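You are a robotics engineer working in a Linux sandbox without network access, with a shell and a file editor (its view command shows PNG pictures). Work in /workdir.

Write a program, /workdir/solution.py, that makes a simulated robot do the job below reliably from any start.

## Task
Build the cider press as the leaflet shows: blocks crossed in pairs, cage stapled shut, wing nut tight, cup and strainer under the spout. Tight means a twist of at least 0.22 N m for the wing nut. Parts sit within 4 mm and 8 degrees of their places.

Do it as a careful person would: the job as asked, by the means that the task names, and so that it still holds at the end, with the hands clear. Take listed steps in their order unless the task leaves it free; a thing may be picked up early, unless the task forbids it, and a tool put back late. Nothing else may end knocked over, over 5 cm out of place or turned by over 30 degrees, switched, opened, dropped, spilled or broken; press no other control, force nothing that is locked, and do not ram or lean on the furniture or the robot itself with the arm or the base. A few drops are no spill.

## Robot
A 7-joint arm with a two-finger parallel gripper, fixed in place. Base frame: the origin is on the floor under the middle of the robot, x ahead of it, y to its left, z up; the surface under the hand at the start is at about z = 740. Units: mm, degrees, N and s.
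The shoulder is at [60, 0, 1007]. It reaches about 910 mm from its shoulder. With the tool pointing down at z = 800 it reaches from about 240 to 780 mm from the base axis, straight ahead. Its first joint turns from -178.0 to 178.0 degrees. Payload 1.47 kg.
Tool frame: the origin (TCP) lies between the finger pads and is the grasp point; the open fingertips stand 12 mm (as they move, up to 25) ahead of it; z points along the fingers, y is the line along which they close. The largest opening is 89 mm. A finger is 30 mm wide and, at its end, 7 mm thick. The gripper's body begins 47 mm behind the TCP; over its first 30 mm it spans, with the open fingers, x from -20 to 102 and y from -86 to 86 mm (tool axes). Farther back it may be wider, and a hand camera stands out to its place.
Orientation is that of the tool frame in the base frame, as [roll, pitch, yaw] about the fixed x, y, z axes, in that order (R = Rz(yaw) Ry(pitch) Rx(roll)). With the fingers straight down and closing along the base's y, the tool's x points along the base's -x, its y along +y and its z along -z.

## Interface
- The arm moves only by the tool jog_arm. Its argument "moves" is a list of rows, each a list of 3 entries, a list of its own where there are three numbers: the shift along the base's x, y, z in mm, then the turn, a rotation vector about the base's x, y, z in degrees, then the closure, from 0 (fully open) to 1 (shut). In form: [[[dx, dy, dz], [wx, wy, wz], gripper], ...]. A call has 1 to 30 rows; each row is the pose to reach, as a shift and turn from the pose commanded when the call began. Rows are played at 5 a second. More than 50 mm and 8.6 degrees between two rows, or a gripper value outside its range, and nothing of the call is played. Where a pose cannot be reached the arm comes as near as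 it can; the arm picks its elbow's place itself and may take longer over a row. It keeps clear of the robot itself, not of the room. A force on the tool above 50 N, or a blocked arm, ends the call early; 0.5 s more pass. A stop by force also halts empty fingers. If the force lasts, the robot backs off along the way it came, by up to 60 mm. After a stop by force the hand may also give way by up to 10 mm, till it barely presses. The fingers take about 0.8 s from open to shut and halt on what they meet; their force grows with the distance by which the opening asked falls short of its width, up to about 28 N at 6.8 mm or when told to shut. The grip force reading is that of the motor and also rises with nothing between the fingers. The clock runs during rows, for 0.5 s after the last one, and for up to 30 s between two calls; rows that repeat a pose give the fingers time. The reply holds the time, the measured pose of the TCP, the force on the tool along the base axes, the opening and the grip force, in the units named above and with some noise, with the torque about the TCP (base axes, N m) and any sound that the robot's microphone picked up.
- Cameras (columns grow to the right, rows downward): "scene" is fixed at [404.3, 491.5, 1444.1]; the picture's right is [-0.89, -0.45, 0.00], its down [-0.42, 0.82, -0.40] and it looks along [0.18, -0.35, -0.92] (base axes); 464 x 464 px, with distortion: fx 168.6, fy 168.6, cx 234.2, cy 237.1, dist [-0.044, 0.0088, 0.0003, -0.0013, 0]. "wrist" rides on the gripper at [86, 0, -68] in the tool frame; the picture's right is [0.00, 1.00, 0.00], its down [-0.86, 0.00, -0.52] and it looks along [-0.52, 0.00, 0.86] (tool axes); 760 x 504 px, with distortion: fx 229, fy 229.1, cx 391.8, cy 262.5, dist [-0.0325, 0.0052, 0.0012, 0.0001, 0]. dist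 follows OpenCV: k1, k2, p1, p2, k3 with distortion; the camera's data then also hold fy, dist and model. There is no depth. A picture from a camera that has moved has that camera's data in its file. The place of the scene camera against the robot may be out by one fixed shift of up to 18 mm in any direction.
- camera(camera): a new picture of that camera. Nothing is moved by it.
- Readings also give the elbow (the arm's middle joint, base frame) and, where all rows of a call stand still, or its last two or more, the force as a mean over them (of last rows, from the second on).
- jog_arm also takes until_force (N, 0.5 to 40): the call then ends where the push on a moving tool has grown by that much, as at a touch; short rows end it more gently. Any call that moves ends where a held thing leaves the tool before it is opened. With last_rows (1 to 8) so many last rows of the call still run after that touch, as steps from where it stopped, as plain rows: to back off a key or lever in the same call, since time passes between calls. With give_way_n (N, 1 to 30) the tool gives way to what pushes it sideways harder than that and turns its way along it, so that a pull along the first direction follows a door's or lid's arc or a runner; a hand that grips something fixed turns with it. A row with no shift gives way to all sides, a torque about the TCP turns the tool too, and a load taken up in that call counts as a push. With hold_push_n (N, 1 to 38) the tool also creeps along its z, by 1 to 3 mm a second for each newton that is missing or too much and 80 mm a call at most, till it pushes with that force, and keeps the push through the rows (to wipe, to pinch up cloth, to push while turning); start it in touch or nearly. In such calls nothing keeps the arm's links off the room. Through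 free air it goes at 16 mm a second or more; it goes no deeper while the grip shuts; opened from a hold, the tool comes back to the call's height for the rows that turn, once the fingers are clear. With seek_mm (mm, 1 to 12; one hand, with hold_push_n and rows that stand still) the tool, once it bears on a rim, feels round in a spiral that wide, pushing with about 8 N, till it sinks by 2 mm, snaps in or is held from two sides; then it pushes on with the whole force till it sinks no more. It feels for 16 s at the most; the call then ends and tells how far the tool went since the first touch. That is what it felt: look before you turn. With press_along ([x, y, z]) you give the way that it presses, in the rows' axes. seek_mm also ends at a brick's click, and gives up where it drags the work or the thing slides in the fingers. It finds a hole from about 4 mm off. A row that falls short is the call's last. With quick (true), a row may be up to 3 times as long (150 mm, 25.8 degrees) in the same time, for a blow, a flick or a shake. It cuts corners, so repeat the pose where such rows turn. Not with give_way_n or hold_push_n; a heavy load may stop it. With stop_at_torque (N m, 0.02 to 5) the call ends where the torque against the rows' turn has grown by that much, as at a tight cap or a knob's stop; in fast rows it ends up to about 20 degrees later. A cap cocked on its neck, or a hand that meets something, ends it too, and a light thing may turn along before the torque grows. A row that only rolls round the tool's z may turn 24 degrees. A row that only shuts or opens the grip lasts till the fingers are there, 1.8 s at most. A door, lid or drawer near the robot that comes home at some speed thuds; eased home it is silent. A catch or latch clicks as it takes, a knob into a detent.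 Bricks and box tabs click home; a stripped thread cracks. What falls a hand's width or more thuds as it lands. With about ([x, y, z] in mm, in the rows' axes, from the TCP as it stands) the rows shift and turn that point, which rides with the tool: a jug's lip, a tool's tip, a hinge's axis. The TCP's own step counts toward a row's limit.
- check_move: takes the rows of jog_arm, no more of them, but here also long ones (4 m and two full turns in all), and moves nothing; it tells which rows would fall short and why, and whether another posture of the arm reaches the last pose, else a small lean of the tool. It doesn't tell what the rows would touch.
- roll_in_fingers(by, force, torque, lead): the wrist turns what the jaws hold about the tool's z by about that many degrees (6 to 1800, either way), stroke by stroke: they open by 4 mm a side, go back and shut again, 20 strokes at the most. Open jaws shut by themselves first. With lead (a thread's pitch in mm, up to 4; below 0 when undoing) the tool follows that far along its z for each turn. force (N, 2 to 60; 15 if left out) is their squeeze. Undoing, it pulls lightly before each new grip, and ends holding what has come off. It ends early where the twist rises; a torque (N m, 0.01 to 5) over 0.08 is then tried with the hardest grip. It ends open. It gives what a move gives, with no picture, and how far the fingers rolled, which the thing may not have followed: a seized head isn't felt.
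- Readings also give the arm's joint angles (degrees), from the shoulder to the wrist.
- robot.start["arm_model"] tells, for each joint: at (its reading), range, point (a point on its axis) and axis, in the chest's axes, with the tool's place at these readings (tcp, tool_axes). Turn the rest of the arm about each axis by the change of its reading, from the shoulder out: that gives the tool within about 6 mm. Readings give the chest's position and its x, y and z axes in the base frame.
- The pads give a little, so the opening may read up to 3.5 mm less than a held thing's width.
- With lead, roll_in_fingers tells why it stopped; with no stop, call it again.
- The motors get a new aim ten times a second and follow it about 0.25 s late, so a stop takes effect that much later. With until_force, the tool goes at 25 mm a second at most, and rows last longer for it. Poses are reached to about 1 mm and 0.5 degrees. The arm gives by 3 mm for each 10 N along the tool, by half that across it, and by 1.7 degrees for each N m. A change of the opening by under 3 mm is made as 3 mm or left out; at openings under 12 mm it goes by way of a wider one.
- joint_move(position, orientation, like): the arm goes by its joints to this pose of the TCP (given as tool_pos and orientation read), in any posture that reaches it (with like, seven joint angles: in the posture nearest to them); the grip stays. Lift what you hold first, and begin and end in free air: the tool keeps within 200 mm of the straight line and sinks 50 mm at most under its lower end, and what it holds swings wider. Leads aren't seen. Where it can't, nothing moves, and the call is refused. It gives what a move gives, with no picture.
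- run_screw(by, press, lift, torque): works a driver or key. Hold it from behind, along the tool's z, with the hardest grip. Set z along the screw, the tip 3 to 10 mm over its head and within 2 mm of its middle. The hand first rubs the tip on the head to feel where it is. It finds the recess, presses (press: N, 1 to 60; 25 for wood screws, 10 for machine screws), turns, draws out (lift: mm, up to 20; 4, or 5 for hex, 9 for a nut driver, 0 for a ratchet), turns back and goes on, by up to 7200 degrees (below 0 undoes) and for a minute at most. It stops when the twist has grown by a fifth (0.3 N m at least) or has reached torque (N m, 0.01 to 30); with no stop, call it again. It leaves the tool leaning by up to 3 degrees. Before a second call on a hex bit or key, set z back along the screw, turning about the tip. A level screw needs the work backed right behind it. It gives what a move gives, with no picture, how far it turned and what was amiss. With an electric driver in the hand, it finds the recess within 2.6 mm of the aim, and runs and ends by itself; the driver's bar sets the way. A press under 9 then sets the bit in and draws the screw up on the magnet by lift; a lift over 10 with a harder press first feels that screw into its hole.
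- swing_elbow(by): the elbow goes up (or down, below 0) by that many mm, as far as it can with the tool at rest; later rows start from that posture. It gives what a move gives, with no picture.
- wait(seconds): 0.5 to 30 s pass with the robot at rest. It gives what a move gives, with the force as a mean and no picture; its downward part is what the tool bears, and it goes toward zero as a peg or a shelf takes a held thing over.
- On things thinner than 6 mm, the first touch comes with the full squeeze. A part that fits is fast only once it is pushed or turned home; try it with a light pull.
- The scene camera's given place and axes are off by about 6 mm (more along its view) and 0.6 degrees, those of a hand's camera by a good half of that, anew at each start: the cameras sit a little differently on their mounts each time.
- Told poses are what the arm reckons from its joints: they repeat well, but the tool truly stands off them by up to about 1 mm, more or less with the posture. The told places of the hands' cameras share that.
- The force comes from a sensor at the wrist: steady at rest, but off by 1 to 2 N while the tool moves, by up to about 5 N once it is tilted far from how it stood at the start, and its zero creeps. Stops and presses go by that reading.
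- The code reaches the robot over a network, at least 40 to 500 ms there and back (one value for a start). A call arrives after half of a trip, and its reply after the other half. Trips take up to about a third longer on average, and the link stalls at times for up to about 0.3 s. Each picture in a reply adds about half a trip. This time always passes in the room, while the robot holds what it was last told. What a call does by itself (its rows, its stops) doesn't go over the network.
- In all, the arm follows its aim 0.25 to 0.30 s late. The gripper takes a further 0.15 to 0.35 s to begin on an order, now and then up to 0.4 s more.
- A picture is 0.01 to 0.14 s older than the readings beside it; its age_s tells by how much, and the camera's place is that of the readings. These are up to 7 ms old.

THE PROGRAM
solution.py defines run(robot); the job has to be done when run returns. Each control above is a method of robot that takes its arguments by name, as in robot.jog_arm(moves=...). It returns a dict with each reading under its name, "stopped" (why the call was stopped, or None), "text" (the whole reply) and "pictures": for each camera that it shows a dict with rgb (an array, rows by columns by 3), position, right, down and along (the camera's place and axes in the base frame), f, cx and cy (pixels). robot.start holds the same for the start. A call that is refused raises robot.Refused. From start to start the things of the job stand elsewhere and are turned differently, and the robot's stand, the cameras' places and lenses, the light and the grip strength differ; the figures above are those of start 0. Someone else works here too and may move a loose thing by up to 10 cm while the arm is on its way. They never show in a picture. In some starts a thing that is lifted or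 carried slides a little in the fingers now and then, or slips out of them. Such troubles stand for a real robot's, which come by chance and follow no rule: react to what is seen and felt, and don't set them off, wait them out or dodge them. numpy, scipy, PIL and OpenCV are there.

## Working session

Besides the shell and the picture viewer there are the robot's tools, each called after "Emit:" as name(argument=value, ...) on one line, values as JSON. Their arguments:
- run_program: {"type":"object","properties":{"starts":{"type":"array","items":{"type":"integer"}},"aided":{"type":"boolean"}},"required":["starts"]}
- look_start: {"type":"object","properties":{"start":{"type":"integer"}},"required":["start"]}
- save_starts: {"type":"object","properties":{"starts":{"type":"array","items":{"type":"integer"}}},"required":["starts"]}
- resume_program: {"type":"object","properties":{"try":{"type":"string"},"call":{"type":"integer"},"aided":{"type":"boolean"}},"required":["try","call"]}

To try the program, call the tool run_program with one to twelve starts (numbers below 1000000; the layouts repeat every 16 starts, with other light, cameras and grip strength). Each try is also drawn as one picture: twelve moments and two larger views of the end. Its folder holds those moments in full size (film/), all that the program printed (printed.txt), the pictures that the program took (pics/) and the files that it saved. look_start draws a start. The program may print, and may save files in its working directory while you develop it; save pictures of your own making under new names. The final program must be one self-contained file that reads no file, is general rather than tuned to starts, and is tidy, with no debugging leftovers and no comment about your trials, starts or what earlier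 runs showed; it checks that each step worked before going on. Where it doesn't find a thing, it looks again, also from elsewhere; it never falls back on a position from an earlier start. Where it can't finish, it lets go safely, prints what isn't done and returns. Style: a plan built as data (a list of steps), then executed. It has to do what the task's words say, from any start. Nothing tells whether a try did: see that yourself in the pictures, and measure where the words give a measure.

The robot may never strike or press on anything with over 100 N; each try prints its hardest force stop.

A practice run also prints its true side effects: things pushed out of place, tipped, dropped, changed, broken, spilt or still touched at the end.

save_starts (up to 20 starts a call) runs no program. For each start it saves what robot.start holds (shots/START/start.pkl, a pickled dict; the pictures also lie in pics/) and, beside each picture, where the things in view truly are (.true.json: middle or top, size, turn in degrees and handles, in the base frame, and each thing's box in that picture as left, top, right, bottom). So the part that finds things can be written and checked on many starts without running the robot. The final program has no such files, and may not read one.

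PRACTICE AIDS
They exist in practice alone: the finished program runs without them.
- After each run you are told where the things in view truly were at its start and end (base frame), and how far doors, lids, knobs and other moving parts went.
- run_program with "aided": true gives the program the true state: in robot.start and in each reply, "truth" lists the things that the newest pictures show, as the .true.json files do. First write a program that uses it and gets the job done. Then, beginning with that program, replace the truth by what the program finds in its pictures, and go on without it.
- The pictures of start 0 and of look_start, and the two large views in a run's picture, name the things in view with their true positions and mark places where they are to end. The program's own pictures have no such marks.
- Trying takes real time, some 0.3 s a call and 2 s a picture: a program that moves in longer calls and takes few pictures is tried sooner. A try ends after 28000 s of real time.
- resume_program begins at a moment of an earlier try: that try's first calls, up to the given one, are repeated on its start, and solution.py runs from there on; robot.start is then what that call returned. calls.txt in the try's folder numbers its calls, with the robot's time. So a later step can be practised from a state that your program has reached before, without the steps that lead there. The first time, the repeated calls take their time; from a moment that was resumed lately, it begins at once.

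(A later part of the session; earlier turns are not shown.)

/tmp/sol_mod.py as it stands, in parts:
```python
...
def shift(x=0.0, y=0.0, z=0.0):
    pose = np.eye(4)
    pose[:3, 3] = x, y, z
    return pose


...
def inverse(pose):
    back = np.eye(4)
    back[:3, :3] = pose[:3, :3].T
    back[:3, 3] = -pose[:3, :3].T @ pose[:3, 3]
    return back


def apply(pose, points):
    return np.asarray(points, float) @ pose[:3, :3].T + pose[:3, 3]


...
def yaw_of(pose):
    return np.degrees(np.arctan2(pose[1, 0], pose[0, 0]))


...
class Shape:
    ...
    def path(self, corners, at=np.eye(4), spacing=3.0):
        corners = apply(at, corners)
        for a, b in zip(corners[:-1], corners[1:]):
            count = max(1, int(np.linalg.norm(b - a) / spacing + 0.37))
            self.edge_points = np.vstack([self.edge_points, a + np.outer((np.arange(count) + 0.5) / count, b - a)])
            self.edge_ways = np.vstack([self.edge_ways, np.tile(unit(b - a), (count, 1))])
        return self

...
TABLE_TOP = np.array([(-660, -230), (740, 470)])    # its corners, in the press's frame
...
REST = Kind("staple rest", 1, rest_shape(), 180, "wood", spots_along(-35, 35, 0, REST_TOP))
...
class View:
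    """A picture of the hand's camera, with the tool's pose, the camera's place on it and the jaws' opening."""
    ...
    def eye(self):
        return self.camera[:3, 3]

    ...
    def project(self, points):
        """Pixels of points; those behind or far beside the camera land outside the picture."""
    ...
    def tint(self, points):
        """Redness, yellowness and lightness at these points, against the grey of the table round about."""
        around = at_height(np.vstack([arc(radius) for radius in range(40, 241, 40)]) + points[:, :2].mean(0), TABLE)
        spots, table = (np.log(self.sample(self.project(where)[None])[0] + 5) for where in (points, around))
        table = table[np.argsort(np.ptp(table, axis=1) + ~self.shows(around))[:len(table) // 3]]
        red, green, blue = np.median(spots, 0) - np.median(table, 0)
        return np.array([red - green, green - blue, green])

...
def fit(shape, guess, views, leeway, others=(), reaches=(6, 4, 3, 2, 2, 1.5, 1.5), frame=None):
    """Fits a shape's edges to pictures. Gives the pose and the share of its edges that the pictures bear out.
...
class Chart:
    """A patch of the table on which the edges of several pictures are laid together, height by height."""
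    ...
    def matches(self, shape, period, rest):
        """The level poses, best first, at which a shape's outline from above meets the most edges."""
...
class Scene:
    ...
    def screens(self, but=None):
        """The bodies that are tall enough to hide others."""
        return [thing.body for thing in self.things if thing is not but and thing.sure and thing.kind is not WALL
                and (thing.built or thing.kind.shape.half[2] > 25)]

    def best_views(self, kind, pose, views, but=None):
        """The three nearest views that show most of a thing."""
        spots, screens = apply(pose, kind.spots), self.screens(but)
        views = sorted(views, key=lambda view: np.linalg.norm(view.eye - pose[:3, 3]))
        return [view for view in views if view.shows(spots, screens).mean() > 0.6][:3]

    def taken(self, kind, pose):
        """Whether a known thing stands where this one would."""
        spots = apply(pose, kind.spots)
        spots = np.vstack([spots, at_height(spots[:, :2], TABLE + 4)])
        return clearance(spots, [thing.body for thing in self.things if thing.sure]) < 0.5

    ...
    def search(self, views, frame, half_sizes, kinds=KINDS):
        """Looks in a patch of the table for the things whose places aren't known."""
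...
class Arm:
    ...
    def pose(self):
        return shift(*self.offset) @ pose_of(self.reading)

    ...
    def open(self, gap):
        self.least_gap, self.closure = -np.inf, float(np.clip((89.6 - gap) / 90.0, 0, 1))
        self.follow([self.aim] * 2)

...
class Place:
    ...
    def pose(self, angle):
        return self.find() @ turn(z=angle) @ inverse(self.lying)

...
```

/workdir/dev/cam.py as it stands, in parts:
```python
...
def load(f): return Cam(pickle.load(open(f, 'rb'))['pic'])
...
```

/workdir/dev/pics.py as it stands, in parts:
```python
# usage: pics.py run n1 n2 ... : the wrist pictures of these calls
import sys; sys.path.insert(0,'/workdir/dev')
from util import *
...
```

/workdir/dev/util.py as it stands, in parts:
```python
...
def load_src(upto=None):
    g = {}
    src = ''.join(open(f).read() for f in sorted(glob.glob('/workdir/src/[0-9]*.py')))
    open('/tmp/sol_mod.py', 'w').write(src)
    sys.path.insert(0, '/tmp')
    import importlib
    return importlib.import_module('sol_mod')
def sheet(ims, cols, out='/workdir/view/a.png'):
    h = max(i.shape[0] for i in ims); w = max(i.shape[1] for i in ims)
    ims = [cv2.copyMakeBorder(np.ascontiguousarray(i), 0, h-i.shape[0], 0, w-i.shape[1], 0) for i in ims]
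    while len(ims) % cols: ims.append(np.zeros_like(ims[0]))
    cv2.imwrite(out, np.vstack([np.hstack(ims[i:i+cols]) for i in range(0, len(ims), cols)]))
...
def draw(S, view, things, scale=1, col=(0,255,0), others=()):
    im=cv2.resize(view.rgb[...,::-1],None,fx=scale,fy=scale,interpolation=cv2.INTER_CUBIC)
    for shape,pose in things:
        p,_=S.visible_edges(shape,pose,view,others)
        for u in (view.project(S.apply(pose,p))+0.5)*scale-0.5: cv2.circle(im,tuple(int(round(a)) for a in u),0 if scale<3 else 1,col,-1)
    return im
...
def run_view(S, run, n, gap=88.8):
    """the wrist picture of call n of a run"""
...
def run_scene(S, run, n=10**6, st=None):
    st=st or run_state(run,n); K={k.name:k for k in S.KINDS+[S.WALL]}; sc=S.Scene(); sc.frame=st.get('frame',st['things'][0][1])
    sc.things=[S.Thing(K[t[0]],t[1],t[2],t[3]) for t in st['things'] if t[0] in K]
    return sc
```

Emit:
run_program(starts=[0,1,2,3,5,7,9,11], aided=true)

```text
start 0: the program ran to its end; ended at 561 s after 317 calls; force stops 0; side effects: cider moon0 on the floor; cider nut was dropped, not set down; cider cage0 was dropped, not set down; cider staple1 was dropped, not set down; cider staple0 was dropped, not set down; cider plate was dropped, not set down; picture: runs/017_start0/film.png
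truly, at the start (base frame, mm): drain disc middle [372.0, 309.0, 752.0], turned -131.0 degrees; half-moon board middle [335.0, 476.0, 753.0], turned -71.0 degrees; half-moon board middle [620.0, 414.0, 753.0], turned -69.0 degrees; press block middle [312.0, 597.0, 750.0], turned -106.0 degrees; press block middle [610.0, 553.0, 750.0], turned 90.0 degrees; press block middle [532.0, 255.0, 750.0], turned 117.0 degrees; press block middle [480.0, 608.0, 750.0], turned -95.0 degrees; press block middle [556.0, 605.0, 750.0], turned -100.0 degrees; press block middle [421.0, 597.0, 750.0], turned -108.0 degrees; cage half middle [671.0, 176.0, 787.0], turned -32.0 degrees; cage half middle [502.0, -143.0, 787.0], turned -77.0 degrees; cage staple middle [622.0, 20.0, 746.0], turned -90.0 degrees; cage staple middle [422.0, -407.0, 746.0], turned 127.0 degrees; red pressure plate middle [371.0, -278.0, 749.0], turned 67.0 degrees; thrust washer middle [304.0, -382.0, 750.0], turned -106.0 degrees; juice cup middle [342.0, -155.0, 767.0], turned -73.0 degrees
truly, at the end (base frame, mm): drain disc middle [411.0, 275.0, 752.0], turned -141.0 degrees; half-moon board middle [620.0, 414.0, 753.0], turned -69.0 degrees; press block middle [247.0, 503.0, 750.0], turned -111.0 degrees; press block middle [610.0, 553.0, 750.0], turned 90.0 degrees; press block middle [532.0, 246.0, 751.0], turned 151.0 degrees; press block middle [480.0, 608.0, 750.0], turned -95.0 degrees; press block middle [494.0, 447.0, 750.0], turned -141.0 degrees; press block middle [421.0, 597.0, 750.0], turned -108.0 degrees; cage half middle [728.0, 76.0, 778.0], turned -153.0 degrees; cage half middle [577.0, -549.0, 778.0], turned 150.0 degrees; cage staple middle [655.0, -8.0, 746.0], turned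 -86.0 degrees; cage staple middle [378.0, -437.0, 746.0], turned 123.0 degrees; red pressure plate middle [363.0, -288.0, 749.0], turned 64.0 degrees; thrust washer middle [303.0, -382.0, 750.0], turned -142.0 degrees; juice strainer middle [540.0, -487.0, 748.0], turned 3.0 degrees; wing nut middle [278.0, -279.0, 758.0], turned 98.0 degrees

start 1: the program ran to its end; ended at 631 s after 324 calls; force stops 0; side effects: cider block1 on the floor; cider washer on the floor; cider cup on the floor; cider plate was dropped, not set down; cider staple0 was dropped, not set down; cider cup was dropped, not set down; picture: runs/017_start1/film.png
truly, at the start (base frame, mm): drain disc middle [272.0, 129.0, 752.0], turned -13.0 degrees; half-moon board middle [279.0, 286.0, 753.0], turned -88.0 degrees; half-moon board middle [463.0, 490.0, 753.0], turned 130.0 degrees; press block middle [482.0, 367.0, 750.0], turned -26.0 degrees; press block middle [295.0, 508.0, 750.0], turned -2.0 degrees; press block middle [276.0, 412.0, 750.0], turned -179.0 degrees; press block middle [519.0, 147.0, 750.0], turned -18.0 degrees; press block middle [706.0, 310.0, 750.0], turned -3.0 degrees; press block middle [707.0, 161.0, 750.0], turned -166.0 degrees; cage half middle [583.0, -61.0, 787.0], turned 7.0 degrees; cage half middle [343.0, -310.0, 787.0], turned 81.0 degrees; cage staple middle [397.0, -522.0, 746.0], turned -135.0 degrees; cage staple middle [565.0, -389.0, 746.0], turned 120.0 degrees; red pressure plate middle [527.0, -581.0, 749.0], turned 40.0 degrees; thrust washer middle [297.0, -582.0, 750.0], turned -121.0 degrees; juice cup middle [255.0, -135.0, 767.0], turned 142.0 degrees
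truly, at the end (base frame, mm):

start 2: the program ran to its end; ended at 530 s after 298 calls; force stops 0; side effects: cider block1 on the floor; cider block3 on the floor; cider cage0 was dropped, not set down; cider grid was dropped, not set down; cider cup was dropped, not set down; cider moon0 was dropped, not set down; picture: runs/017_start2/film.png
truly, at the start (base frame, mm): drain disc middle [299.0, 283.0, 752.0], turned -154.0 degrees; half-moon board middle [494.0, 277.0, 753.0], turned 46.0 degrees; half-moon board middle [674.0, 545.0, 753.0], turned -151.0 degrees; press block middle [341.0, 470.0, 750.0], turned -89.0 degrees; press block middle [285.0, 547.0, 750.0], turned 83.0 degrees; press block middle [469.0, 466.0, 750.0], turned 153.0 degrees; press block middle [373.0, 656.0, 750.0], turned 32.0 degrees; press block middle [479.0, 567.0, 750.0], turned 4.0 degrees; press block middle [633.0, 378.0, 750.0], turned -175.0 degrees; cage half middle [683.0, 264.0, 787.0], turned 76.0 degrees; cage half middle [528.0, -160.0, 787.0], turned 109.0 degrees; cage staple middle [650.0, 35.0, 746.0], turned 141.0 degrees; cage staple middle [471.0, -403.0, 746.0], turned -178.0 degrees; red pressure plate middle [359.0, -312.0, 749.0], turned -178.0 degrees; thrust washer middle [389.0, -448.0, 750.0], turned -68.0 degrees; juice cup middle [319.0, 41.0, 767.0], turned 15.0 degrees
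truly, at the end (base frame, mm):

start 3: the program ran to its end; ended at 509 s after 307 calls; force stops 0; side effects: cider staple1 was dropped, not set down; cider plate was dropped, not set down; cider grid was dropped, not set down; cider cage0 was dropped, not set down; cider cup was dropped, not set down; cider cage1 was dropped, not set down; picture: runs/017_start3/film.png
truly, at the start (base frame, mm): drain disc middle [293.0, 224.0, 752.0], turned 19.0 degrees; half-moon board middle [283.0, 392.0, 753.0], turned -94.0 degrees; half-moon board middle [471.0, 368.0, 753.0], turned 130.0 degrees; press block middle [247.0, 520.0, 750.0], turned -108.0 degrees; press block middle [303.0, 613.0, 750.0], turned -89.0 degrees; press block middle [345.0, 498.0, 750.0], turned -37.0 degrees; press block middle [591.0, 557.0, 750.0], turned 32.0 degrees; press block middle [503.0, 560.0, 750.0], turned -85.0 degrees; press block middle [687.0, 392.0, 750.0], turned 100.0 degrees; cage half middle [662.0, 184.0, 787.0], turned -25.0 degrees; cage half middle [494.0, -190.0, 787.0], turned -69.0 degrees; cage staple middle [238.0, -500.0, 746.0], turned 26.0 degrees; cage staple middle [421.0, -491.0, 746.0], turned 108.0 degrees; red pressure plate middle [402.0, -354.0, 749.0], turned 103.0 degrees; thrust washer middle [242.0, -435.0, 750.0], turned -119.0 degrees; juice cup middle [309.0, -224.0, 767.0], turned -138.0 degrees
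truly, at the end (base frame, mm): drain disc middle [315.0, 205.0, 761.0], turned 28.0 degrees; half-moon board middle [272.0, 453.0, 753.0], turned -83.0 degrees; half-moon board middle [471.0, 368.0, 753.0], turned 130.0 degrees; press block middle [250.0, 535.0, 751.0], turned 149.0 degrees; press block middle [303.0, 613.0, 750.0], turned -89.0 degrees; press block middle [346.0, 499.0, 750.0], turned -37.0 degrees; press block middle [304.0, 316.0, 750.0], turned 148.0 degrees; press block middle [503.0, 560.0, 750.0], turned -85.0 degrees; press block middle [687.0, 392.0, 750.0], turned 100.0 degrees; cage half middle [664.0, -35.0, 778.0], turned 169.0 degrees; cage half middle [406.0, -392.0, 791.0], turned -128.0 degrees; cage staple middle [255.0, -519.0, 746.0], turned 73.0 degrees; cage staple middle [381.0, -450.0, 746.0], turned -52.0 degrees; red pressure plate middle [399.0, -355.0, 749.0], turned 113.0 degrees; thrust washer middle [288.0, -380.0, 742.0], turned 43.0 degrees; juice cup middle [395.0, -164.0, 767.0], turned -21.0 degrees

start 5: the program ran to its end; ended at 481 s after 278 calls; force stops 0; side effects: cider cage0 was dropped, not set down; cider cage1 was dropped, not set down; cider nut was dropped, not set down; cider moon1 was dropped, not set down; cider grid was dropped, not set down; cider staple0 was dropped, not set down; picture: runs/017_start5/film.png
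truly, at the start (base frame, mm): drain disc middle [331.0, 29.0, 752.0], turned -87.0 degrees; half-moon board middle [347.0, 158.0, 753.0], turned -86.0 degrees; half-moon board middle [547.0, 174.0, 753.0], turned -90.0 degrees; press block middle [320.0, 281.0, 750.0], turned -141.0 degrees; press block middle [370.0, 372.0, 750.0], turned 13.0 degrees; press block middle [536.0, 95.0, 750.0], turned 172.0 degrees; press block middle [789.0, 85.0, 750.0], turned 28.0 degrees; press block middle [516.0, 274.0, 750.0], turned -73.0 degrees; press block middle [660.0, 368.0, 750.0], turned 107.0 degrees; cage half middle [661.0, -63.0, 787.0], turned 101.0 degrees; cage half middle [610.0, -253.0, 787.0], turned 155.0 degrees; cage staple middle [327.0, -443.0, 746.0], turned -2.0 degrees; cage staple middle [491.0, -663.0, 746.0], turned -25.0 degrees; red pressure plate middle [345.0, -540.0, 749.0], turned -115.0 degrees; thrust washer middle [455.0, -581.0, 750.0], turned -105.0 degrees; juice cup middle [518.0, -488.0, 767.0], turned -81.0 degrees
truly, at the end (base frame, mm): drain disc middle [319.0, 22.0, 752.0], turned -84.0 degrees; half-moon board middle [347.0, 158.0, 753.0], turned -86.0 degrees; half-moon board middle [541.0, 365.0, 753.0], turned -114.0 degrees; press block middle [320.0, 281.0, 750.0], turned -141.0 degrees; press block middle [363.0, 378.0, 750.0], turned 12.0 degrees; press block middle [501.0, 143.0, 750.0], turned -160.0 degrees; press block middle [593.0, 190.0, 751.0], turned 5.0 degrees; press block middle [507.0, 270.0, 750.0], turned -67.0 degrees; press block middle [660.0, 368.0, 750.0], turned 107.0 degrees; cage half middle [586.0, 84.0, 778.0], turned -89.0 degrees; cage half middle [815.0, 111.0, 778.0], turned 2.0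 degrees; cage staple middle [344.0, -454.0, 746.0], turned 106.0 degrees; cage staple middle [489.0, -672.0, 746.0], turned -32.0 degrees; red pressure plate middle [283.0, -556.0, 749.0], turned -118.0 degrees; thrust washer middle [337.0, -542.0, 746.0], turned -101.0 degrees; juice cup middle [464.0, -493.0, 767.0], turned -81.0 degrees

start 7: the program ran to its end; ended at 579 s after 307 calls; force stops 0; side effects: cider cup was dropped, not set down; cider staple0 was dropped, not set down; cider cage1 was dropped, not set down; cider nut was dropped, not set down; cider grid was dropped, not set down; cider cage0 was dropped, not set down; picture: runs/017_start7/film.png
truly, at the start (base frame, mm): drain disc middle [266.0, 214.0, 752.0], turned 120.0 degrees; half-moon board middle [312.0, 388.0, 753.0], turned -74.0 degrees; half-moon board middle [730.0, 509.0, 753.0], turned 49.0 degrees; press block middle [462.0, 346.0, 750.0], turned -11.0 degrees; press block middle [223.0, 504.0, 750.0], turned -90.0 degrees; press block middle [441.0, 209.0, 750.0], turned -3.0 degrees; press block middle [301.0, 607.0, 750.0], turned -78.0 degrees; press block middle [578.0, 580.0, 750.0], turned -121.0 degrees; press block middle [702.0, 270.0, 750.0], turned 133.0 degrees; cage half middle [629.0, 83.0, 787.0], turned -10.0 degrees; cage half middle [455.0, -199.0, 787.0], turned 82.0 degrees; cage staple middle [382.0, -447.0, 746.0], turned -173.0 degrees; cage staple middle [552.0, -103.0, 746.0], turned 143.0 degrees; red pressure plate middle [412.0, -317.0, 749.0], turned -81.0 degrees; thrust washer middle [228.0, -466.0, 750.0], turned -81.0 degrees; juice cup middle [263.0, -43.0, 767.0], turned 77.0 degrees
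truly, at the end (base frame, mm):

start 9: the program ran to its end; ended at 485 s after 280 calls; force stops 0; side effects: cider block3 on the floor; cider cup broken; cider moon1 was dropped, not set down; cider cage0 was dropped, not set down; cider grid was dropped, not set down; cider staple0 was dropped, not set down; picture: runs/017_start9/film.png
truly, at the start (base frame, mm): drain disc middle [353.0, 153.0, 752.0], turned 94.0 degrees; half-moon board middle [373.0, 320.0, 753.0], turned -178.0 degrees; half-moon board middle [646.0, 386.0, 753.0], turned -84.0 degrees; press block middle [478.0, 308.0, 750.0], turned 133.0 degrees; press block middle [455.0, 433.0, 750.0], turned -104.0 degrees; press block middle [730.0, 512.0, 750.0], turned 163.0 degrees; press block middle [303.0, 382.0, 750.0], turned -96.0 degrees; press block middle [469.0, 563.0, 750.0], turned 87.0 degrees; press block middle [520.0, 172.0, 750.0], turned -167.0 degrees; cage half middle [755.0, 32.0, 787.0], turned -167.0 degrees; cage half middle [593.0, -298.0, 787.0], turned -90.0 degrees; cage staple middle [375.0, -433.0, 746.0], turned 58.0 degrees; cage staple middle [434.0, -293.0, 746.0], turned 77.0 degrees; red pressure plate middle [660.0, -526.0, 749.0], turned 83.0 degrees; thrust washer middle [490.0, -399.0, 750.0], turned -122.0 degrees; juice cup middle [663.0, -187.0, 767.0], turned -10.0 degrees
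truly, at the end (base frame, mm): drain disc middle [355.0, 153.0, 752.0], turned 97.0 degrees; half-moon board middle [397.0, 320.0, 753.0], turned 169.0 degrees; half-moon board middle [555.0, 363.0, 753.0], turned 61.0 degrees; press block middle [472.0, 307.0, 750.0], turned 125.0 degrees; press block middle [455.0, 433.0, 750.0], turned -104.0 degrees; press block middle [730.0, 512.0, 750.0], turned 163.0 degrees; press block middle [-845.0, 383.0, 10.0], turned 13.0 degrees; press block middle [469.0, 563.0, 750.0], turned 87.0 degrees; press block middle [520.0, 172.0, 750.0], turned -167.0 degrees; cage half middle [802.0, 22.0, 778.0], turned 68.0 degrees; cage half middle [497.0, -462.0, 790.0], turned 142.0 degrees; cage staple middle [351.0, -393.0, 746.0], turned 22.0 degrees; cage staple middle [530.0, -359.0, 747.0], turned 50.0 degrees; red pressure plate middle [506.0, -504.0, 749.0], turned -121.0 degrees; thrust washer middle [557.0, -349.0, 742.0], turned 39.0 degrees; juice cup middle [19385.0, -2172.0, -59989.0], turned 154.0 degrees

start 11: the program ran to its end; ended at 539 s after 307 calls; force stops 0; side effects: cider staple0 was dropped, not set down; cider plate was dropped, not set down; cider moon0 was dropped, not set down; cider nut was dropped, not set down; cider grid was dropped, not set down; cider moon1 was dropped, not set down; picture: runs/017_start11/film.png
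truly, at the start (base frame, mm): drain disc middle [364.0, 224.0, 752.0], turned 167.0 degrees; half-moon board middle [357.0, 356.0, 753.0], turned -91.0 degrees; half-moon board middle [803.0, 246.0, 753.0], turned -82.0 degrees; press block middle [296.0, 571.0, 750.0], turned 77.0 degrees; press block middle [386.0, 445.0, 750.0], turned 14.0 degrees; press block middle [383.0, 541.0, 750.0], turned -146.0 degrees; press block middle [747.0, 436.0, 750.0], turned -97.0 degrees; press block middle [504.0, 510.0, 750.0], turned -84.0 degrees; press block middle [576.0, 417.0, 750.0], turned 81.0 degrees; cage half middle [567.0, 191.0, 787.0], turned 88.0 degrees; cage half middle [664.0, 56.0, 787.0], turned -66.0 degrees; cage staple middle [309.0, -315.0, 746.0], turned 47.0 degrees; cage staple middle [453.0, -428.0, 746.0], turned -145.0 degrees; red pressure plate middle [580.0, -270.0, 749.0], turned -17.0 degrees; thrust washer middle [351.0, -479.0, 750.0], turned -101.0 degrees; juice cup middle [434.0, -313.0, 767.0], turned 134.0 degrees
truly, at the end (base frame, mm): drain disc middle [365.0, 224.0, 752.0], turned 168.0 degrees; half-moon board middle [336.0, 413.0, 753.0], turned -107.0 degrees; half-moon board middle [663.0, 153.0, 753.0], turned -29.0 degrees; press block middle [296.0, 571.0, 750.0], turned 77.0 degrees; press block middle [389.0, 454.0, 750.0], turned 6.0 degrees; press block middle [326.0, 506.0, 750.0], turned -109.0 degrees; press block middle [747.0, 436.0, 750.0], turned -97.0 degrees; press block middle [376.0, 526.0, 750.0], turned -88.0 degrees; press block middle [482.0, 302.0, 750.0], turned 76.0 degrees; cage half middle [547.0, 181.0, 787.0], turned 66.0 degrees; cage half middle [819.0, -231.0, 781.0], turned -149.0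 degrees; cage staple middle [247.0, -354.0, 758.0], turned 139.0 degrees; cage staple middle [446.0, -428.0, 746.0], turned -153.0 degrees; red pressure plate middle [539.0, -250.0, 749.0], turned -65.0 degrees; thrust washer middle [429.0, -511.0, 742.0], turned 160.0 degrees; juice cup middle [478.0, -447.0, 776.0], turned 176.0 degrees
```

```bash
cd /workdir
for r in runs/017_*; do echo $r; cut -c1-110 $r/log.txt | awk '{$1="";print}' | sed 's/at \[[^]]*\]//' ; done | grep -v "^runs" | sort | awk '{print}' | cut -c1-90
```

```text
 block it slipped out of the fingers
 block side  [247.0, 503.0, 750.0] tilt 0 [740.0, 760.0]
 block side  [342.0, 470.0, 750.0] tilt 0 [740.0, 760.0]
 block side  [346.0, 499.0, 750.0] tilt 0 [740.0, 760.0]
 block side  [389.0, 455.0, 750.0] tilt 0 [740.0, 760.0]
 block side  [421.0, 597.0, 750.0] tilt 0 [740.0, 760.0]
 block side  [443.0, 315.0, 751.0] tilt 90 [740.0, 762.0]
 block side  [482.0, 302.0, 750.0] tilt 0 [740.0, 760.0]
 block side  [507.0, 270.0, 750.0] tilt 0 [740.0, 760.0]
 block side not in truth
 block side not in truth
 block side not in truth
 block side not in truth
 block slip  [551.0, 551.0, 750.0] tilt 0 [740.0, 760.0]
 block still  [455.0, 433.0, 750.0] tilt 0 [740.0, 760.0]
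 block still  [469.0, 466.0, 750.0] tilt 0 [740.0, 760.0]
 block still  [482.0, 302.0, 750.0] tilt 0 [740.0, 760.0]
 block still  [503.0, 560.0, 750.0] tilt 0 [740.0, 760.0]
 block still  [507.0, 270.0, 750.0] tilt 0 [740.0, 760.0]
 block still  [532.0, 246.0, 751.0] tilt 90 [740.0, 762.0]
 block still  [595.0, 162.0, 751.0] tilt 90 [740.0, 762.0]
 block still not in truth
 block the block isn't where it was seen
 block the fingers met something
 cage half side  [437.0, -314.0, 787.0] tilt 180 [740.0, 834.0]
 cage half side  [471.0, 368.0, 753.0] tilt 0 [740.0, 766.0]
 cage half side  [497.0, -462.0, 790.0] tilt 2 [739.0, 842.0]
 cage half side  [577.0, -549.0, 778.0] tilt 90 [736.0, 820.0]
 cage half side  [620.0, 414.0, 753.0] tilt 0 [740.0, 766.0]
 cage half side  [803.0, 24.0, 778.0] tilt 90 [735.0, 820.0]
 cage half side not in truth
 cage half side not in truth
 cage half side not in truth
 cage half side not in truth
 cage half still  [406.0, -392.0, 791.0] tilt 176 [737.0, 845.0]
 cage half still  [586.0, 84.0, 778.0] tilt 90 [722.0, 833.0]
 cage half still  [586.0, 84.0, 778.0] tilt 90 [722.0, 833.0]
 cage half still  [632.0, 83.0, 778.0] tilt 90 [722.0, 833.0]
 cage half still  [663.0, 153.0, 753.0] tilt 0 [740.0, 766.0]
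 cage half the cage half isn't to be found
 cup side  [-577.0, -939.0, 27.0] tilt 180 [0.0, 54.0]
 cup side  [187.0, 6.0, 751.0] tilt 135 [701.0, 801.0]
 cup side  [213.0, 173.0, 21.0] tilt 90 [-22.0, 64.0]
 cup side  [478.0, -447.0, 776.0] tilt 90 [729.0, 823.0]
 cup side not in truth
 cup still  [19385.0, -2172.0, -59989.0] tilt 91 [-60032.0, -59946.0]
 cup still  [400.0, -165.0, 767.0] tilt 108 [715.0, 819.0]
 cup the cup isn't where it was seen
 drain disc side  [288.0, 216.0, 760.0] tilt 7 [737.0, 784.0]
 drain disc side  [315.0, 205.0, 761.0] tilt 8 [737.0, 786.0]
 drain disc side  [411.0, 275.0, 752.0] tilt 0 [740.0, 764.0]
 drain disc side not in truth
 drain disc side not in truth
 drain disc still  [319.0, 22.0, 752.0] tilt 0 [740.0, 764.0]
 drain disc still  [355.0, 153.0, 752.0] tilt 0 [740.0, 764.0]
 drain disc still  [365.0, 224.0, 752.0] tilt 0 [740.0, 764.0]
 half-moon board side  [336.0, 413.0, 753.0] tilt 0 [740.0, 766.0]
 half-moon board side  [347.0, 158.0, 753.0] tilt 0 [740.0, 766.0]
 half-moon board side  [397.0, 320.0, 753.0] tilt 0 [740.0, 766.0]
 half-moon board side  [397.0, 320.0, 753.0] tilt 0 [740.0, 766.0]
 half-moon board side  [471.0, 368.0, 753.0] tilt 0 [740.0, 766.0]
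 half-moon board side  [482.0, 244.0, 761.0] tilt 12 [734.0, 787.0]
 half-moon board side  [620.0, 414.0, 753.0] tilt 0 [740.0, 766.0]
 half-moon board side not in truth
 half-moon board still  [306.0, 403.0, 753.0] tilt 0 [740.0, 766.0]
 half-moon board still  [663.0, 153.0, 753.0] tilt 0 [740.0, 766.0]
 half-moon board still not in truth
 pressure plate side  [342.0, -334.0, 749.0] tilt 0 [740.0, 758.0]
 pressure plate side  [363.0, -288.0, 749.0] tilt 0 [740.0, 758.0]
 pressure plate side  [410.0, -323.0, 749.0] tilt 0 [740.0, 758.0]
 pressure plate side  [505.0, -503.0, 749.0] tilt 0 [740.0, 758.0]
 pressure plate side  [539.0, -250.0, 749.0] tilt 0 [740.0, 758.0]
 pressure plate side not in truth
 pressure plate still  [284.0, -556.0, 749.0] tilt 0 [740.0, 758.0]
 pressure plate still  [399.0, -355.0, 749.0] tilt 0 [740.0, 758.0]
 staple side  [322.0, -430.0, 746.0] tilt 90 [740.0, 752.0]
 staple side  [378.0, -437.0, 746.0] tilt 90 [740.0, 752.0]
 staple side  [421.0, -491.0, 746.0] tilt 90 [740.0, 752.0]
 staple side  [446.0, -428.0, 746.0] tilt 90 [740.0, 752.0]
 staple side  [586.0, -2.0, 746.0] tilt 90 [740.0, 752.0]
 staple side  [655.0, -8.0, 746.0] tilt 90 [740.0, 752.0]
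 staple side not in truth
 staple side not in truth
 staple still  [344.0, -454.0, 746.0] tilt 90 [740.0, 752.0]
 staple still  [351.0, -393.0, 746.0] tilt 90 [740.0, 752.0]
 staple still  [381.0, -449.0, 746.0] tilt 90 [740.0, 752.0]
 staple still  [530.0, -359.0, 747.0] tilt 93 [740.0, 754.0]
 staple still not in truth
 staple the fingers met something
 strainer side not in truth
 strainer side not in truth
 strainer side not in truth
 strainer side not in truth
 strainer side not in truth
 strainer still  [292.0, -122.0, 748.0] tilt 0 [740.0, 757.0]
 strainer still not in truth
 strainer the strainer isn't where it was seen
 washer side  [209.0, -384.0, 742.0] tilt 180 [740.0, 745.0]
 washer side  [288.0, -380.0, 742.0] tilt 180 [740.0, 745.0]
 washer side  [337.0, -542.0, 746.0] tilt 11 [739.0, 753.0]
 washer side  [356.0, -472.0, 742.0] tilt 0 [740.0, 745.0]
 washer side  [429.0, -511.0, 742.0] tilt 0 [740.0, 745.0]
 washer side  [557.0, -349.0, 742.0] tilt 0 [740.0, 745.0]
 washer side not in truth
 washer still  [303.0, -382.0, 750.0] tilt 0 [748.0, 753.0]
 wing nut it slipped out of the fingers
 wing nut side not in truth
 wing nut side not in truth
 wing nut side not in truth
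 wing nut side not in truth
 wing nut slip not in truth
 wing nut still not in truth
 wing nut still not in truth
 wing nut still not in truth
```

```bash
cd /workdir; cat >> dev/util.py <<'E'
def unpack(S, v):
    w=S.View.__new__(S.View); w.rgb=np.ascontiguousarray(v['rgb']); w.smooth=cv2.GaussianBlur(w.rgb.astype(np.float32),(0,0),0.6)
    for k in ('tool','mount','gap','focus','centre','warp'): setattr(w,k,v[k])
    return w
def drops(kind=None, run='017'):
    for f in sorted(glob.glob(f'/workdir/runs/{run}_start*/drop*.pkl')):
        d=pickle.load(open(f,'rb')); d['id']=f.split('_start')[1].replace('/drop','.')[:-4]
        if kind is None or d['kind'] in kind: yield d
E
cat > dev/v_drops.py <<'E'
import sys; sys.path.insert(0,'/workdir/dev')
from util import *
S=load_src(); ims=[]
for d in drops(sys.argv[1].split(',')):
    if not d['views']: continue
    v=unpack(S,d['views'][0]); u=v.project(np.array([[*d['at'][:2],760]]))[0].astype(int)
    R=int(sys.argv[2]); im=cv2.copyMakeBorder(v.rgb[...,::-1],R,R,R,R,0); u=np.clip(u,0,(759,503))
    c=cv2.resize(im[u[1]:u[1]+2*R,u[0]:u[0]+2*R],(300,300),interpolation=cv2.INTER_CUBIC); cv2.putText(c,d['id']+' '+d['kind'][:5]+' '+d['mode'],(3,14),0,0.5,(0,0,255),2); ims.append(c)
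sheet(ims,6)
E
python3 dev/v_drops.py "cage half" 170; cp view/a.png view/b.png; python3 dev/v_drops.py "wing nut,strainer,cup" 130
```

```text
(no output)
```

View /workdir/view/b.png

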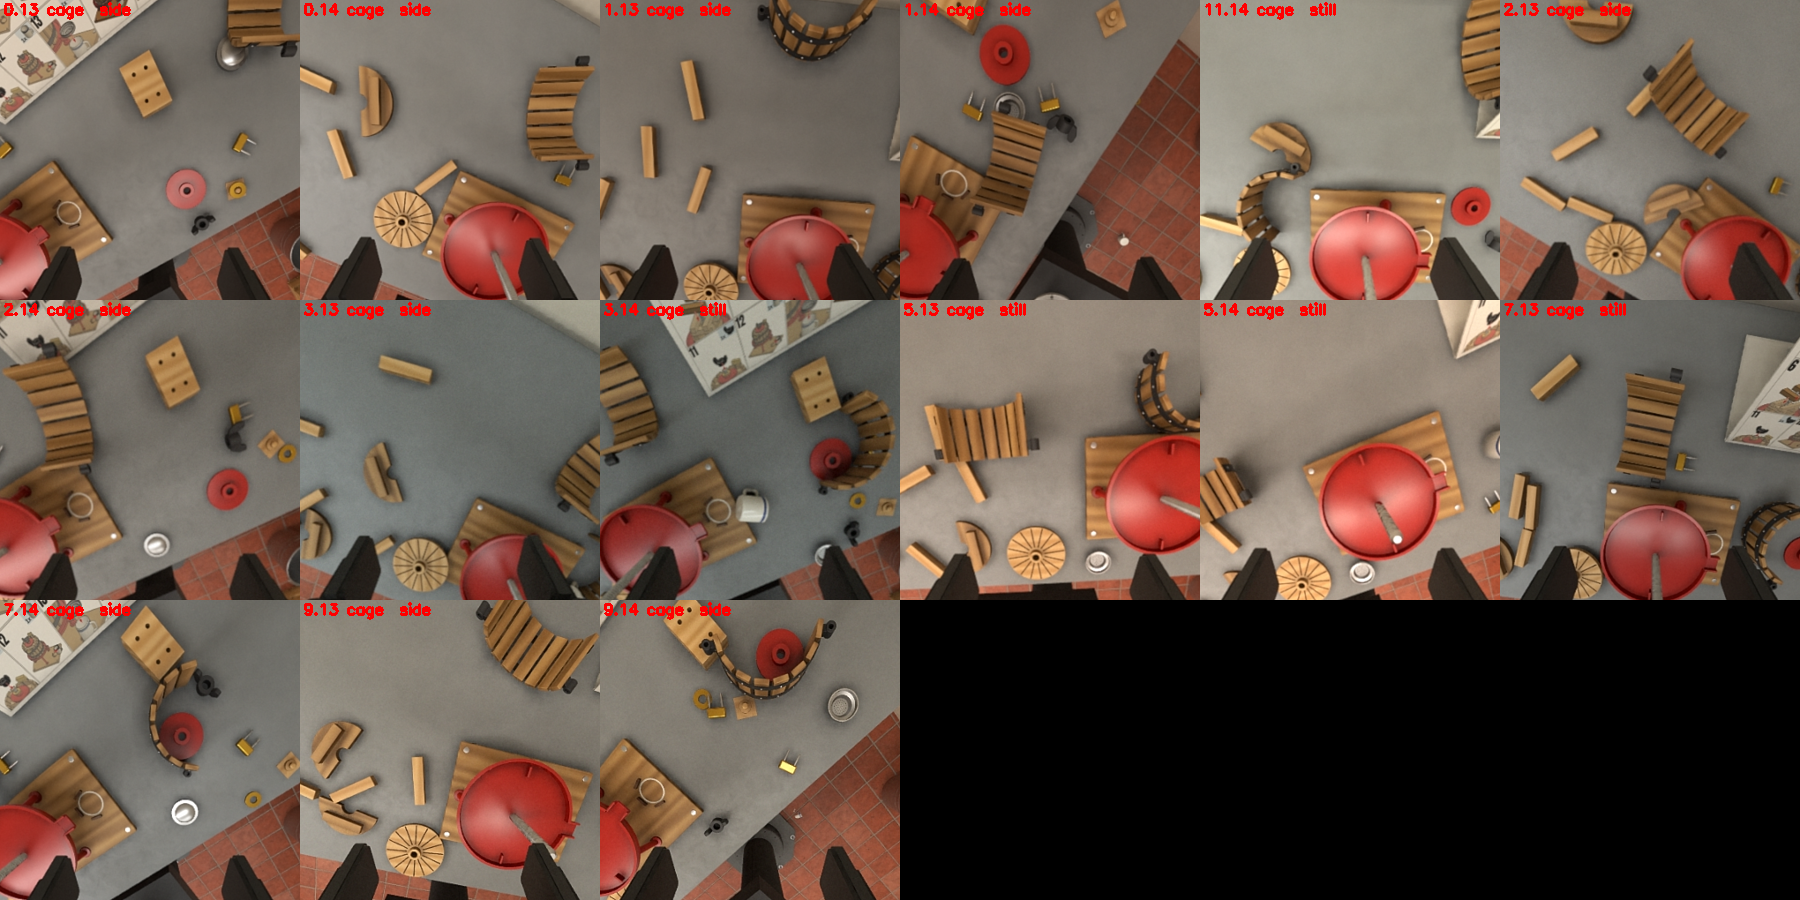

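View /workdir/view/a.png

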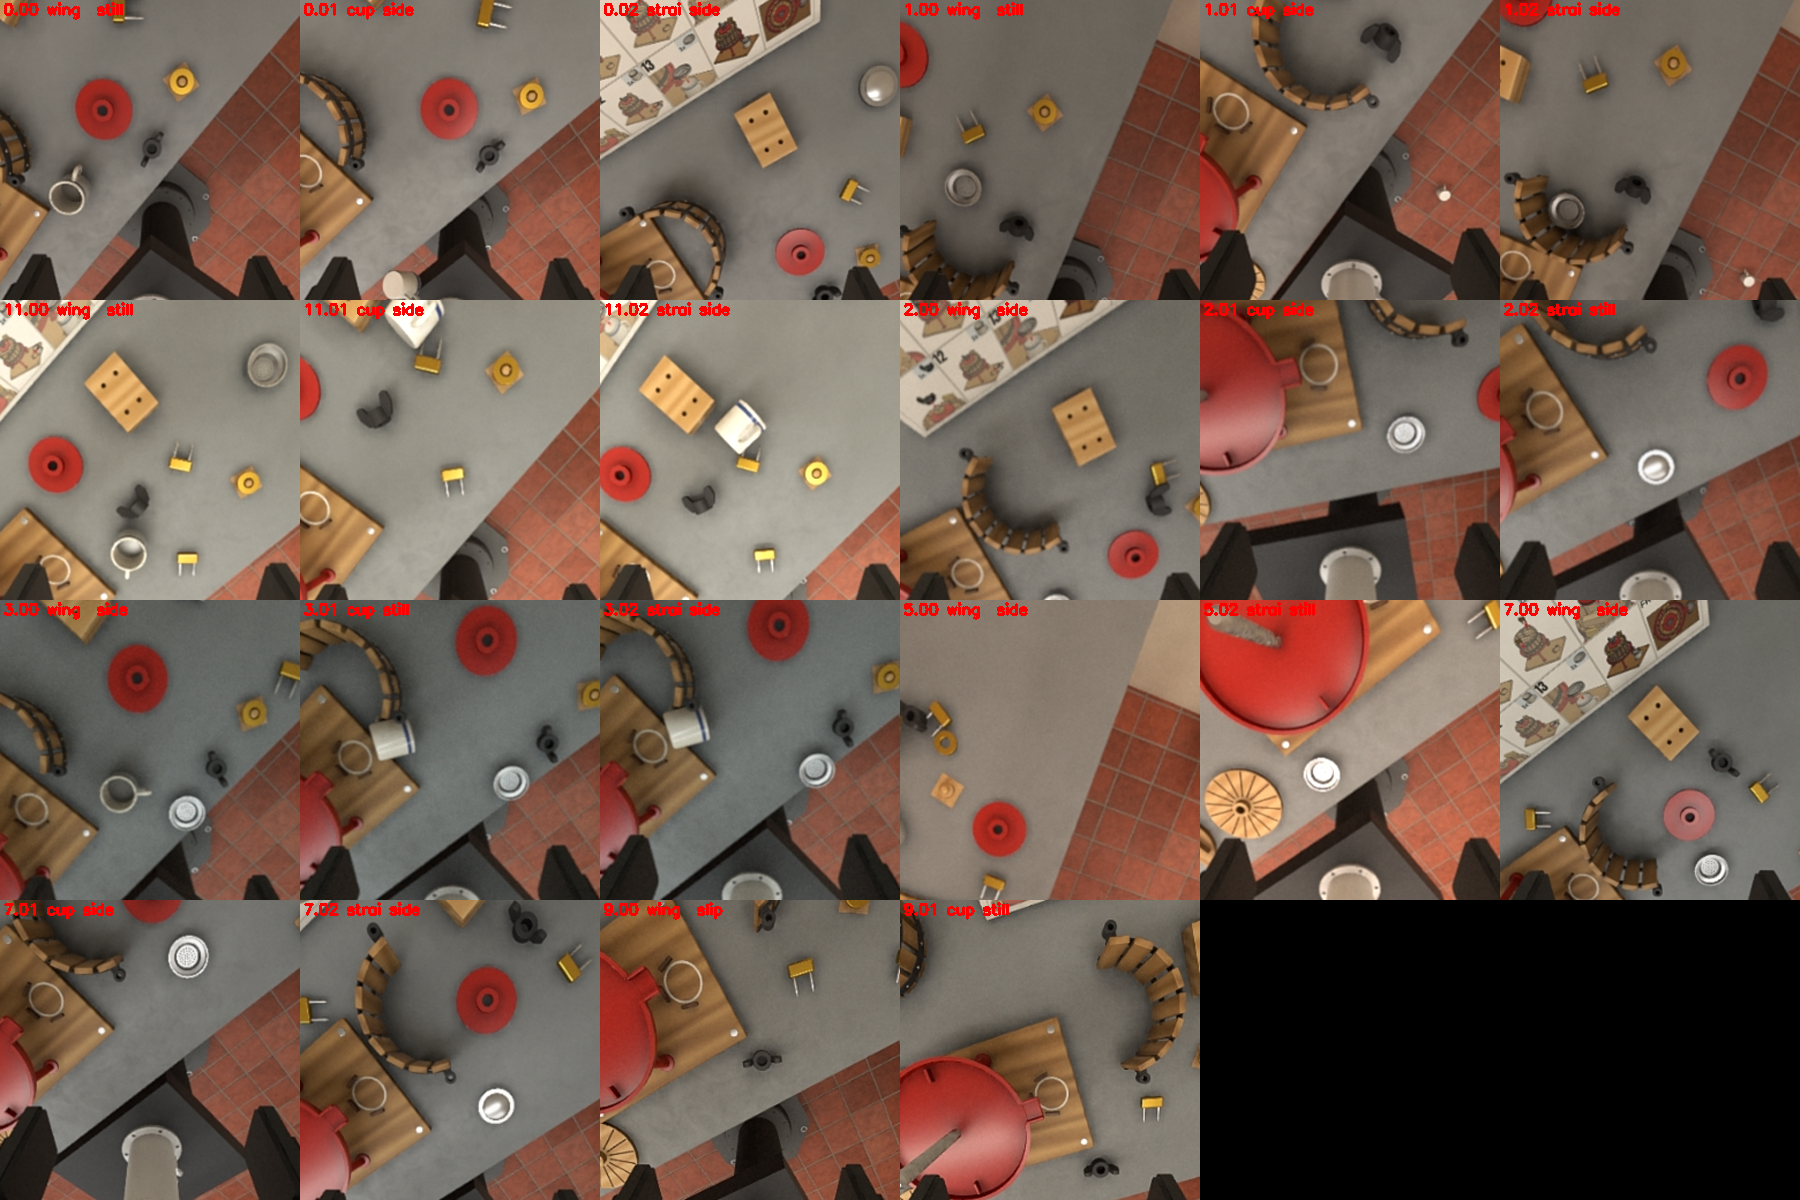

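```bash
cd /workdir
cat dev/t_survey.py; grep -n "missing\|survey" runs/016_start22/log.txt | head -5; grep -n camera runs/016_start22/calls.txt | head -24 | cut -c1-40 | tr '\n' ' '; grep -h "gap .* of 21.7" runs/016*/log.txt | awk '{print $3}' | sort | uniq -c
```

```text
import sys; sys.path.insert(0,'/workdir/dev')
from util import *
S=load_src(); np.set_printoptions(precision=2,suppress=True,linewidth=160)
res={}
for s in map(int,sys.argv[2:]):
    arm,views,pose=survey_views(S,s)
    known=[(S.KINDS['press'].shape,pose)]
    ch=S.Chart(pose,(850,450),views[1:9],known)
    for k in list(S.KINDS.values())[1:]:
        rest=S.shift(z=8.2) if k.name=='washer' else np.eye(4)
        for g,sc in ch.matches(k.shape,k.period,rest,k.count+(30 if k.name=='leaflet' else 5)):
            near=sorted(views[1:9],key=lambda v:np.linalg.norm(v.eye-g[:3,3]))
            near=[v for v in near if v.shows(S.apply(g,k.spots),known).mean()>0.5][:3]
            if not near: continue
            p,sup=S.fit(k.shape,g,near,np.array([4,4,.5,.1,.1,5]),known,reaches=(3,2,2,1.5))
            col=np.median([v.tint(S.apply(p,k.spots)) for v in near],0)
            res.setdefault((s,k.name),[]).append((p,sc,sup,col))
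pickle.dump(res,open(sys.argv[1],'wb'))
2:[12]  survey
3:[28]  survey
4:[44]  survey
5:[60] press [ 460.2 -108.3  739.3] -89.26 mount [-2.2  1.7  7.7] [ 0.   0.4 -0.3] offset [-0.2  2.   0.5] missing ['staple rest', 'wing nut']
160:[311]  survey
2:2 6.3 s camera 4:4 9.0 s camera 6:6 11.1 s camera 8:8 14.7 s camera 10:10 18.3 s camera 12:12 20.5 s camera 14:14 24.0 s camera 16:16 26.6 s camera 18:18 28.6 s camera 20:20 31.1 s camera 22:22 32.9 s camera 24:24 35.6 s camera 26:26 37.8 s camera 28:28 40.1 s camera 30:30 62.5 s camera 32:32 65.1 s camera 34:34 67.1 s camera 36:36 69.6 s camera 38:38 71.6 s camera 40:40 74.2 s camera 42:42 76.5 s camera 44:44 78.8 s camera 46:46 85.9 s camera 48:48 87.7 s camera       6 21.9
     42 22.0
     30 22.1
```

```bash
cd /workdir; cat > dev/t_22.py <<'E'
import sys; sys.path.insert(0,'/workdir/dev')
from util import *
S=load_src(); np.set_printoptions(precision=2,suppress=True,linewidth=160)
run='016_start22'; views=[run_view(S,run,n) for n in range(14,29,2)]
sc=run_scene(S,run,70); ch=S.Chart(sc.frame@S.shift(*S.TABLE_TOP.mean(0)),np.ptp(S.TABLE_TOP,axis=0)/2+40,views,sc.screens())
for k in (S.REST,S.NUT):
    for i,(g,score) in enumerate(ch.matches(k.shape,k.period,np.eye(4))):
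        if sc.taken(k,g): continue
        vs=sc.best_views(k,g,views)
        if not vs or i>25: continue
        p,sup=S.fit(k.shape,g,vs,np.array([5,5,.5,.1,.1,5]),sc.screens(),reaches=(4,3,2,2,1.5))
        print(k.name,i,S.apply(S.inverse(sc.frame),g[:3,3]),'%.2f %.2f'%(score,sup),np.array([v.tint(S.apply(g,k.spots)) for v in vs]).ravel())
sheet([views[i].rgb[...,::-1] for i in (0,1,7,6)],2)
E
python3 dev/t_22.py
```

```text
wing nut 0 [ 238. -198.    0.] 0.60 0.49 [-0.04 -0.05  0.64 -0.03 -0.04  0.66  0.02  0.02  0.03]
wing nut 2 [504. -98.   0.] 0.54 0.32 [ 0.3   1.   -0.11  0.29  1.02 -0.14  0.24  0.79 -0.19]
wing nut 3 [518.   4.   0.] 0.53 0.52 [ 0.03 -0.   -0.82  0.03  0.   -0.94  0.02  0.01 -1.15]
```

View /workdir/view/a.png

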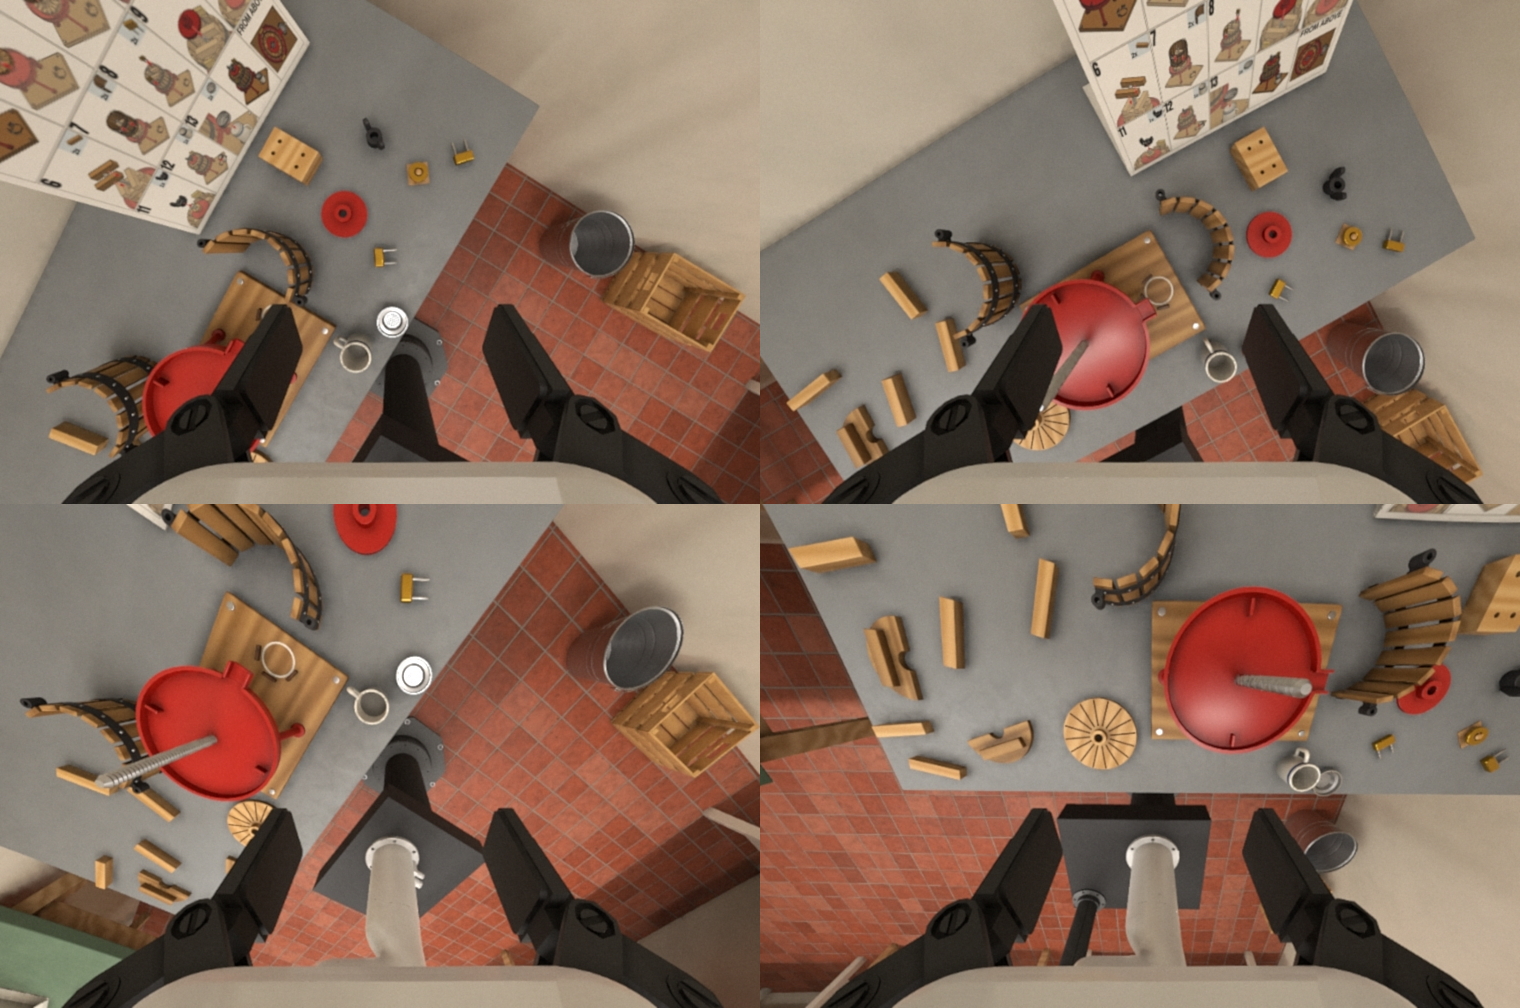

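```bash
cd /workdir; cat >> dev/t_22.py <<'E'
for t in sc.things: print(t.kind.name, S.apply(S.inverse(sc.frame),t.pose[:3,3]).round(), round(S.yaw_of(S.inverse(sc.frame)@t.pose)), t.sure)
sheet([draw(S,views[i],[t.body for t in sc.things if t.kind is not S.WALL]) for i in (0,1)],2)
for i,(g,score) in enumerate(ch.matches(S.REST.shape,180,np.eye(4))):
    if i<4: print(S.apply(S.inverse(sc.frame),g[:3,3]),score,sc.taken(S.REST,g),len(sc.best_views(S.REST,g,views)))
E
python3 dev/t_22.py
```

```text
wing nut 0 [ 238. -198.    0.] 0.60 0.49 [-0.04 -0.05  0.64 -0.03 -0.04  0.66  0.02  0.02  0.03]
wing nut 2 [504. -98.   0.] 0.54 0.32 [ 0.3   1.   -0.11  0.29  1.02 -0.14  0.24  0.79 -0.19]
wing nut 3 [518.   4.   0.] 0.53 0.52 [ 0.03 -0.   -0.82  0.03  0.   -0.94  0.02  0.01 -1.15]
press [-0.  0. -1.] 0 True
wall [-0.  0.  0.] 0 True
leaflet [510. 298.  -0.] -91 True
cage half [199.  48.  -1.] 0 True
cage half [-163.  184.    0.] -18 True
drain disc [-210. -100.    0.] 0 True
half-moon board [-405.  -89.    0.] -73 True
half-moon board [-526.   31.   -2.] 175 True
pressure plate [370. -16.   0.] 0 True
cup [ 161. -169.    0.] 88 True
block [-546. -164.   -0.] 165 True
block [-278.  108.   -0.] 73 True
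block [-438.   69.    0.] 75 True
block [-587.  -85.    0.] 3 True
block [-581.  172.   -0.] 8 True
block [-308.  243.   -1.] 97 True
strainer [ 238. -198.    0.] 0 True
washer [505. -99.   8.] 0 True
staple [ 331. -115.    0.] -146 True
staple [ 577. -158.   -0.] -40 True
```

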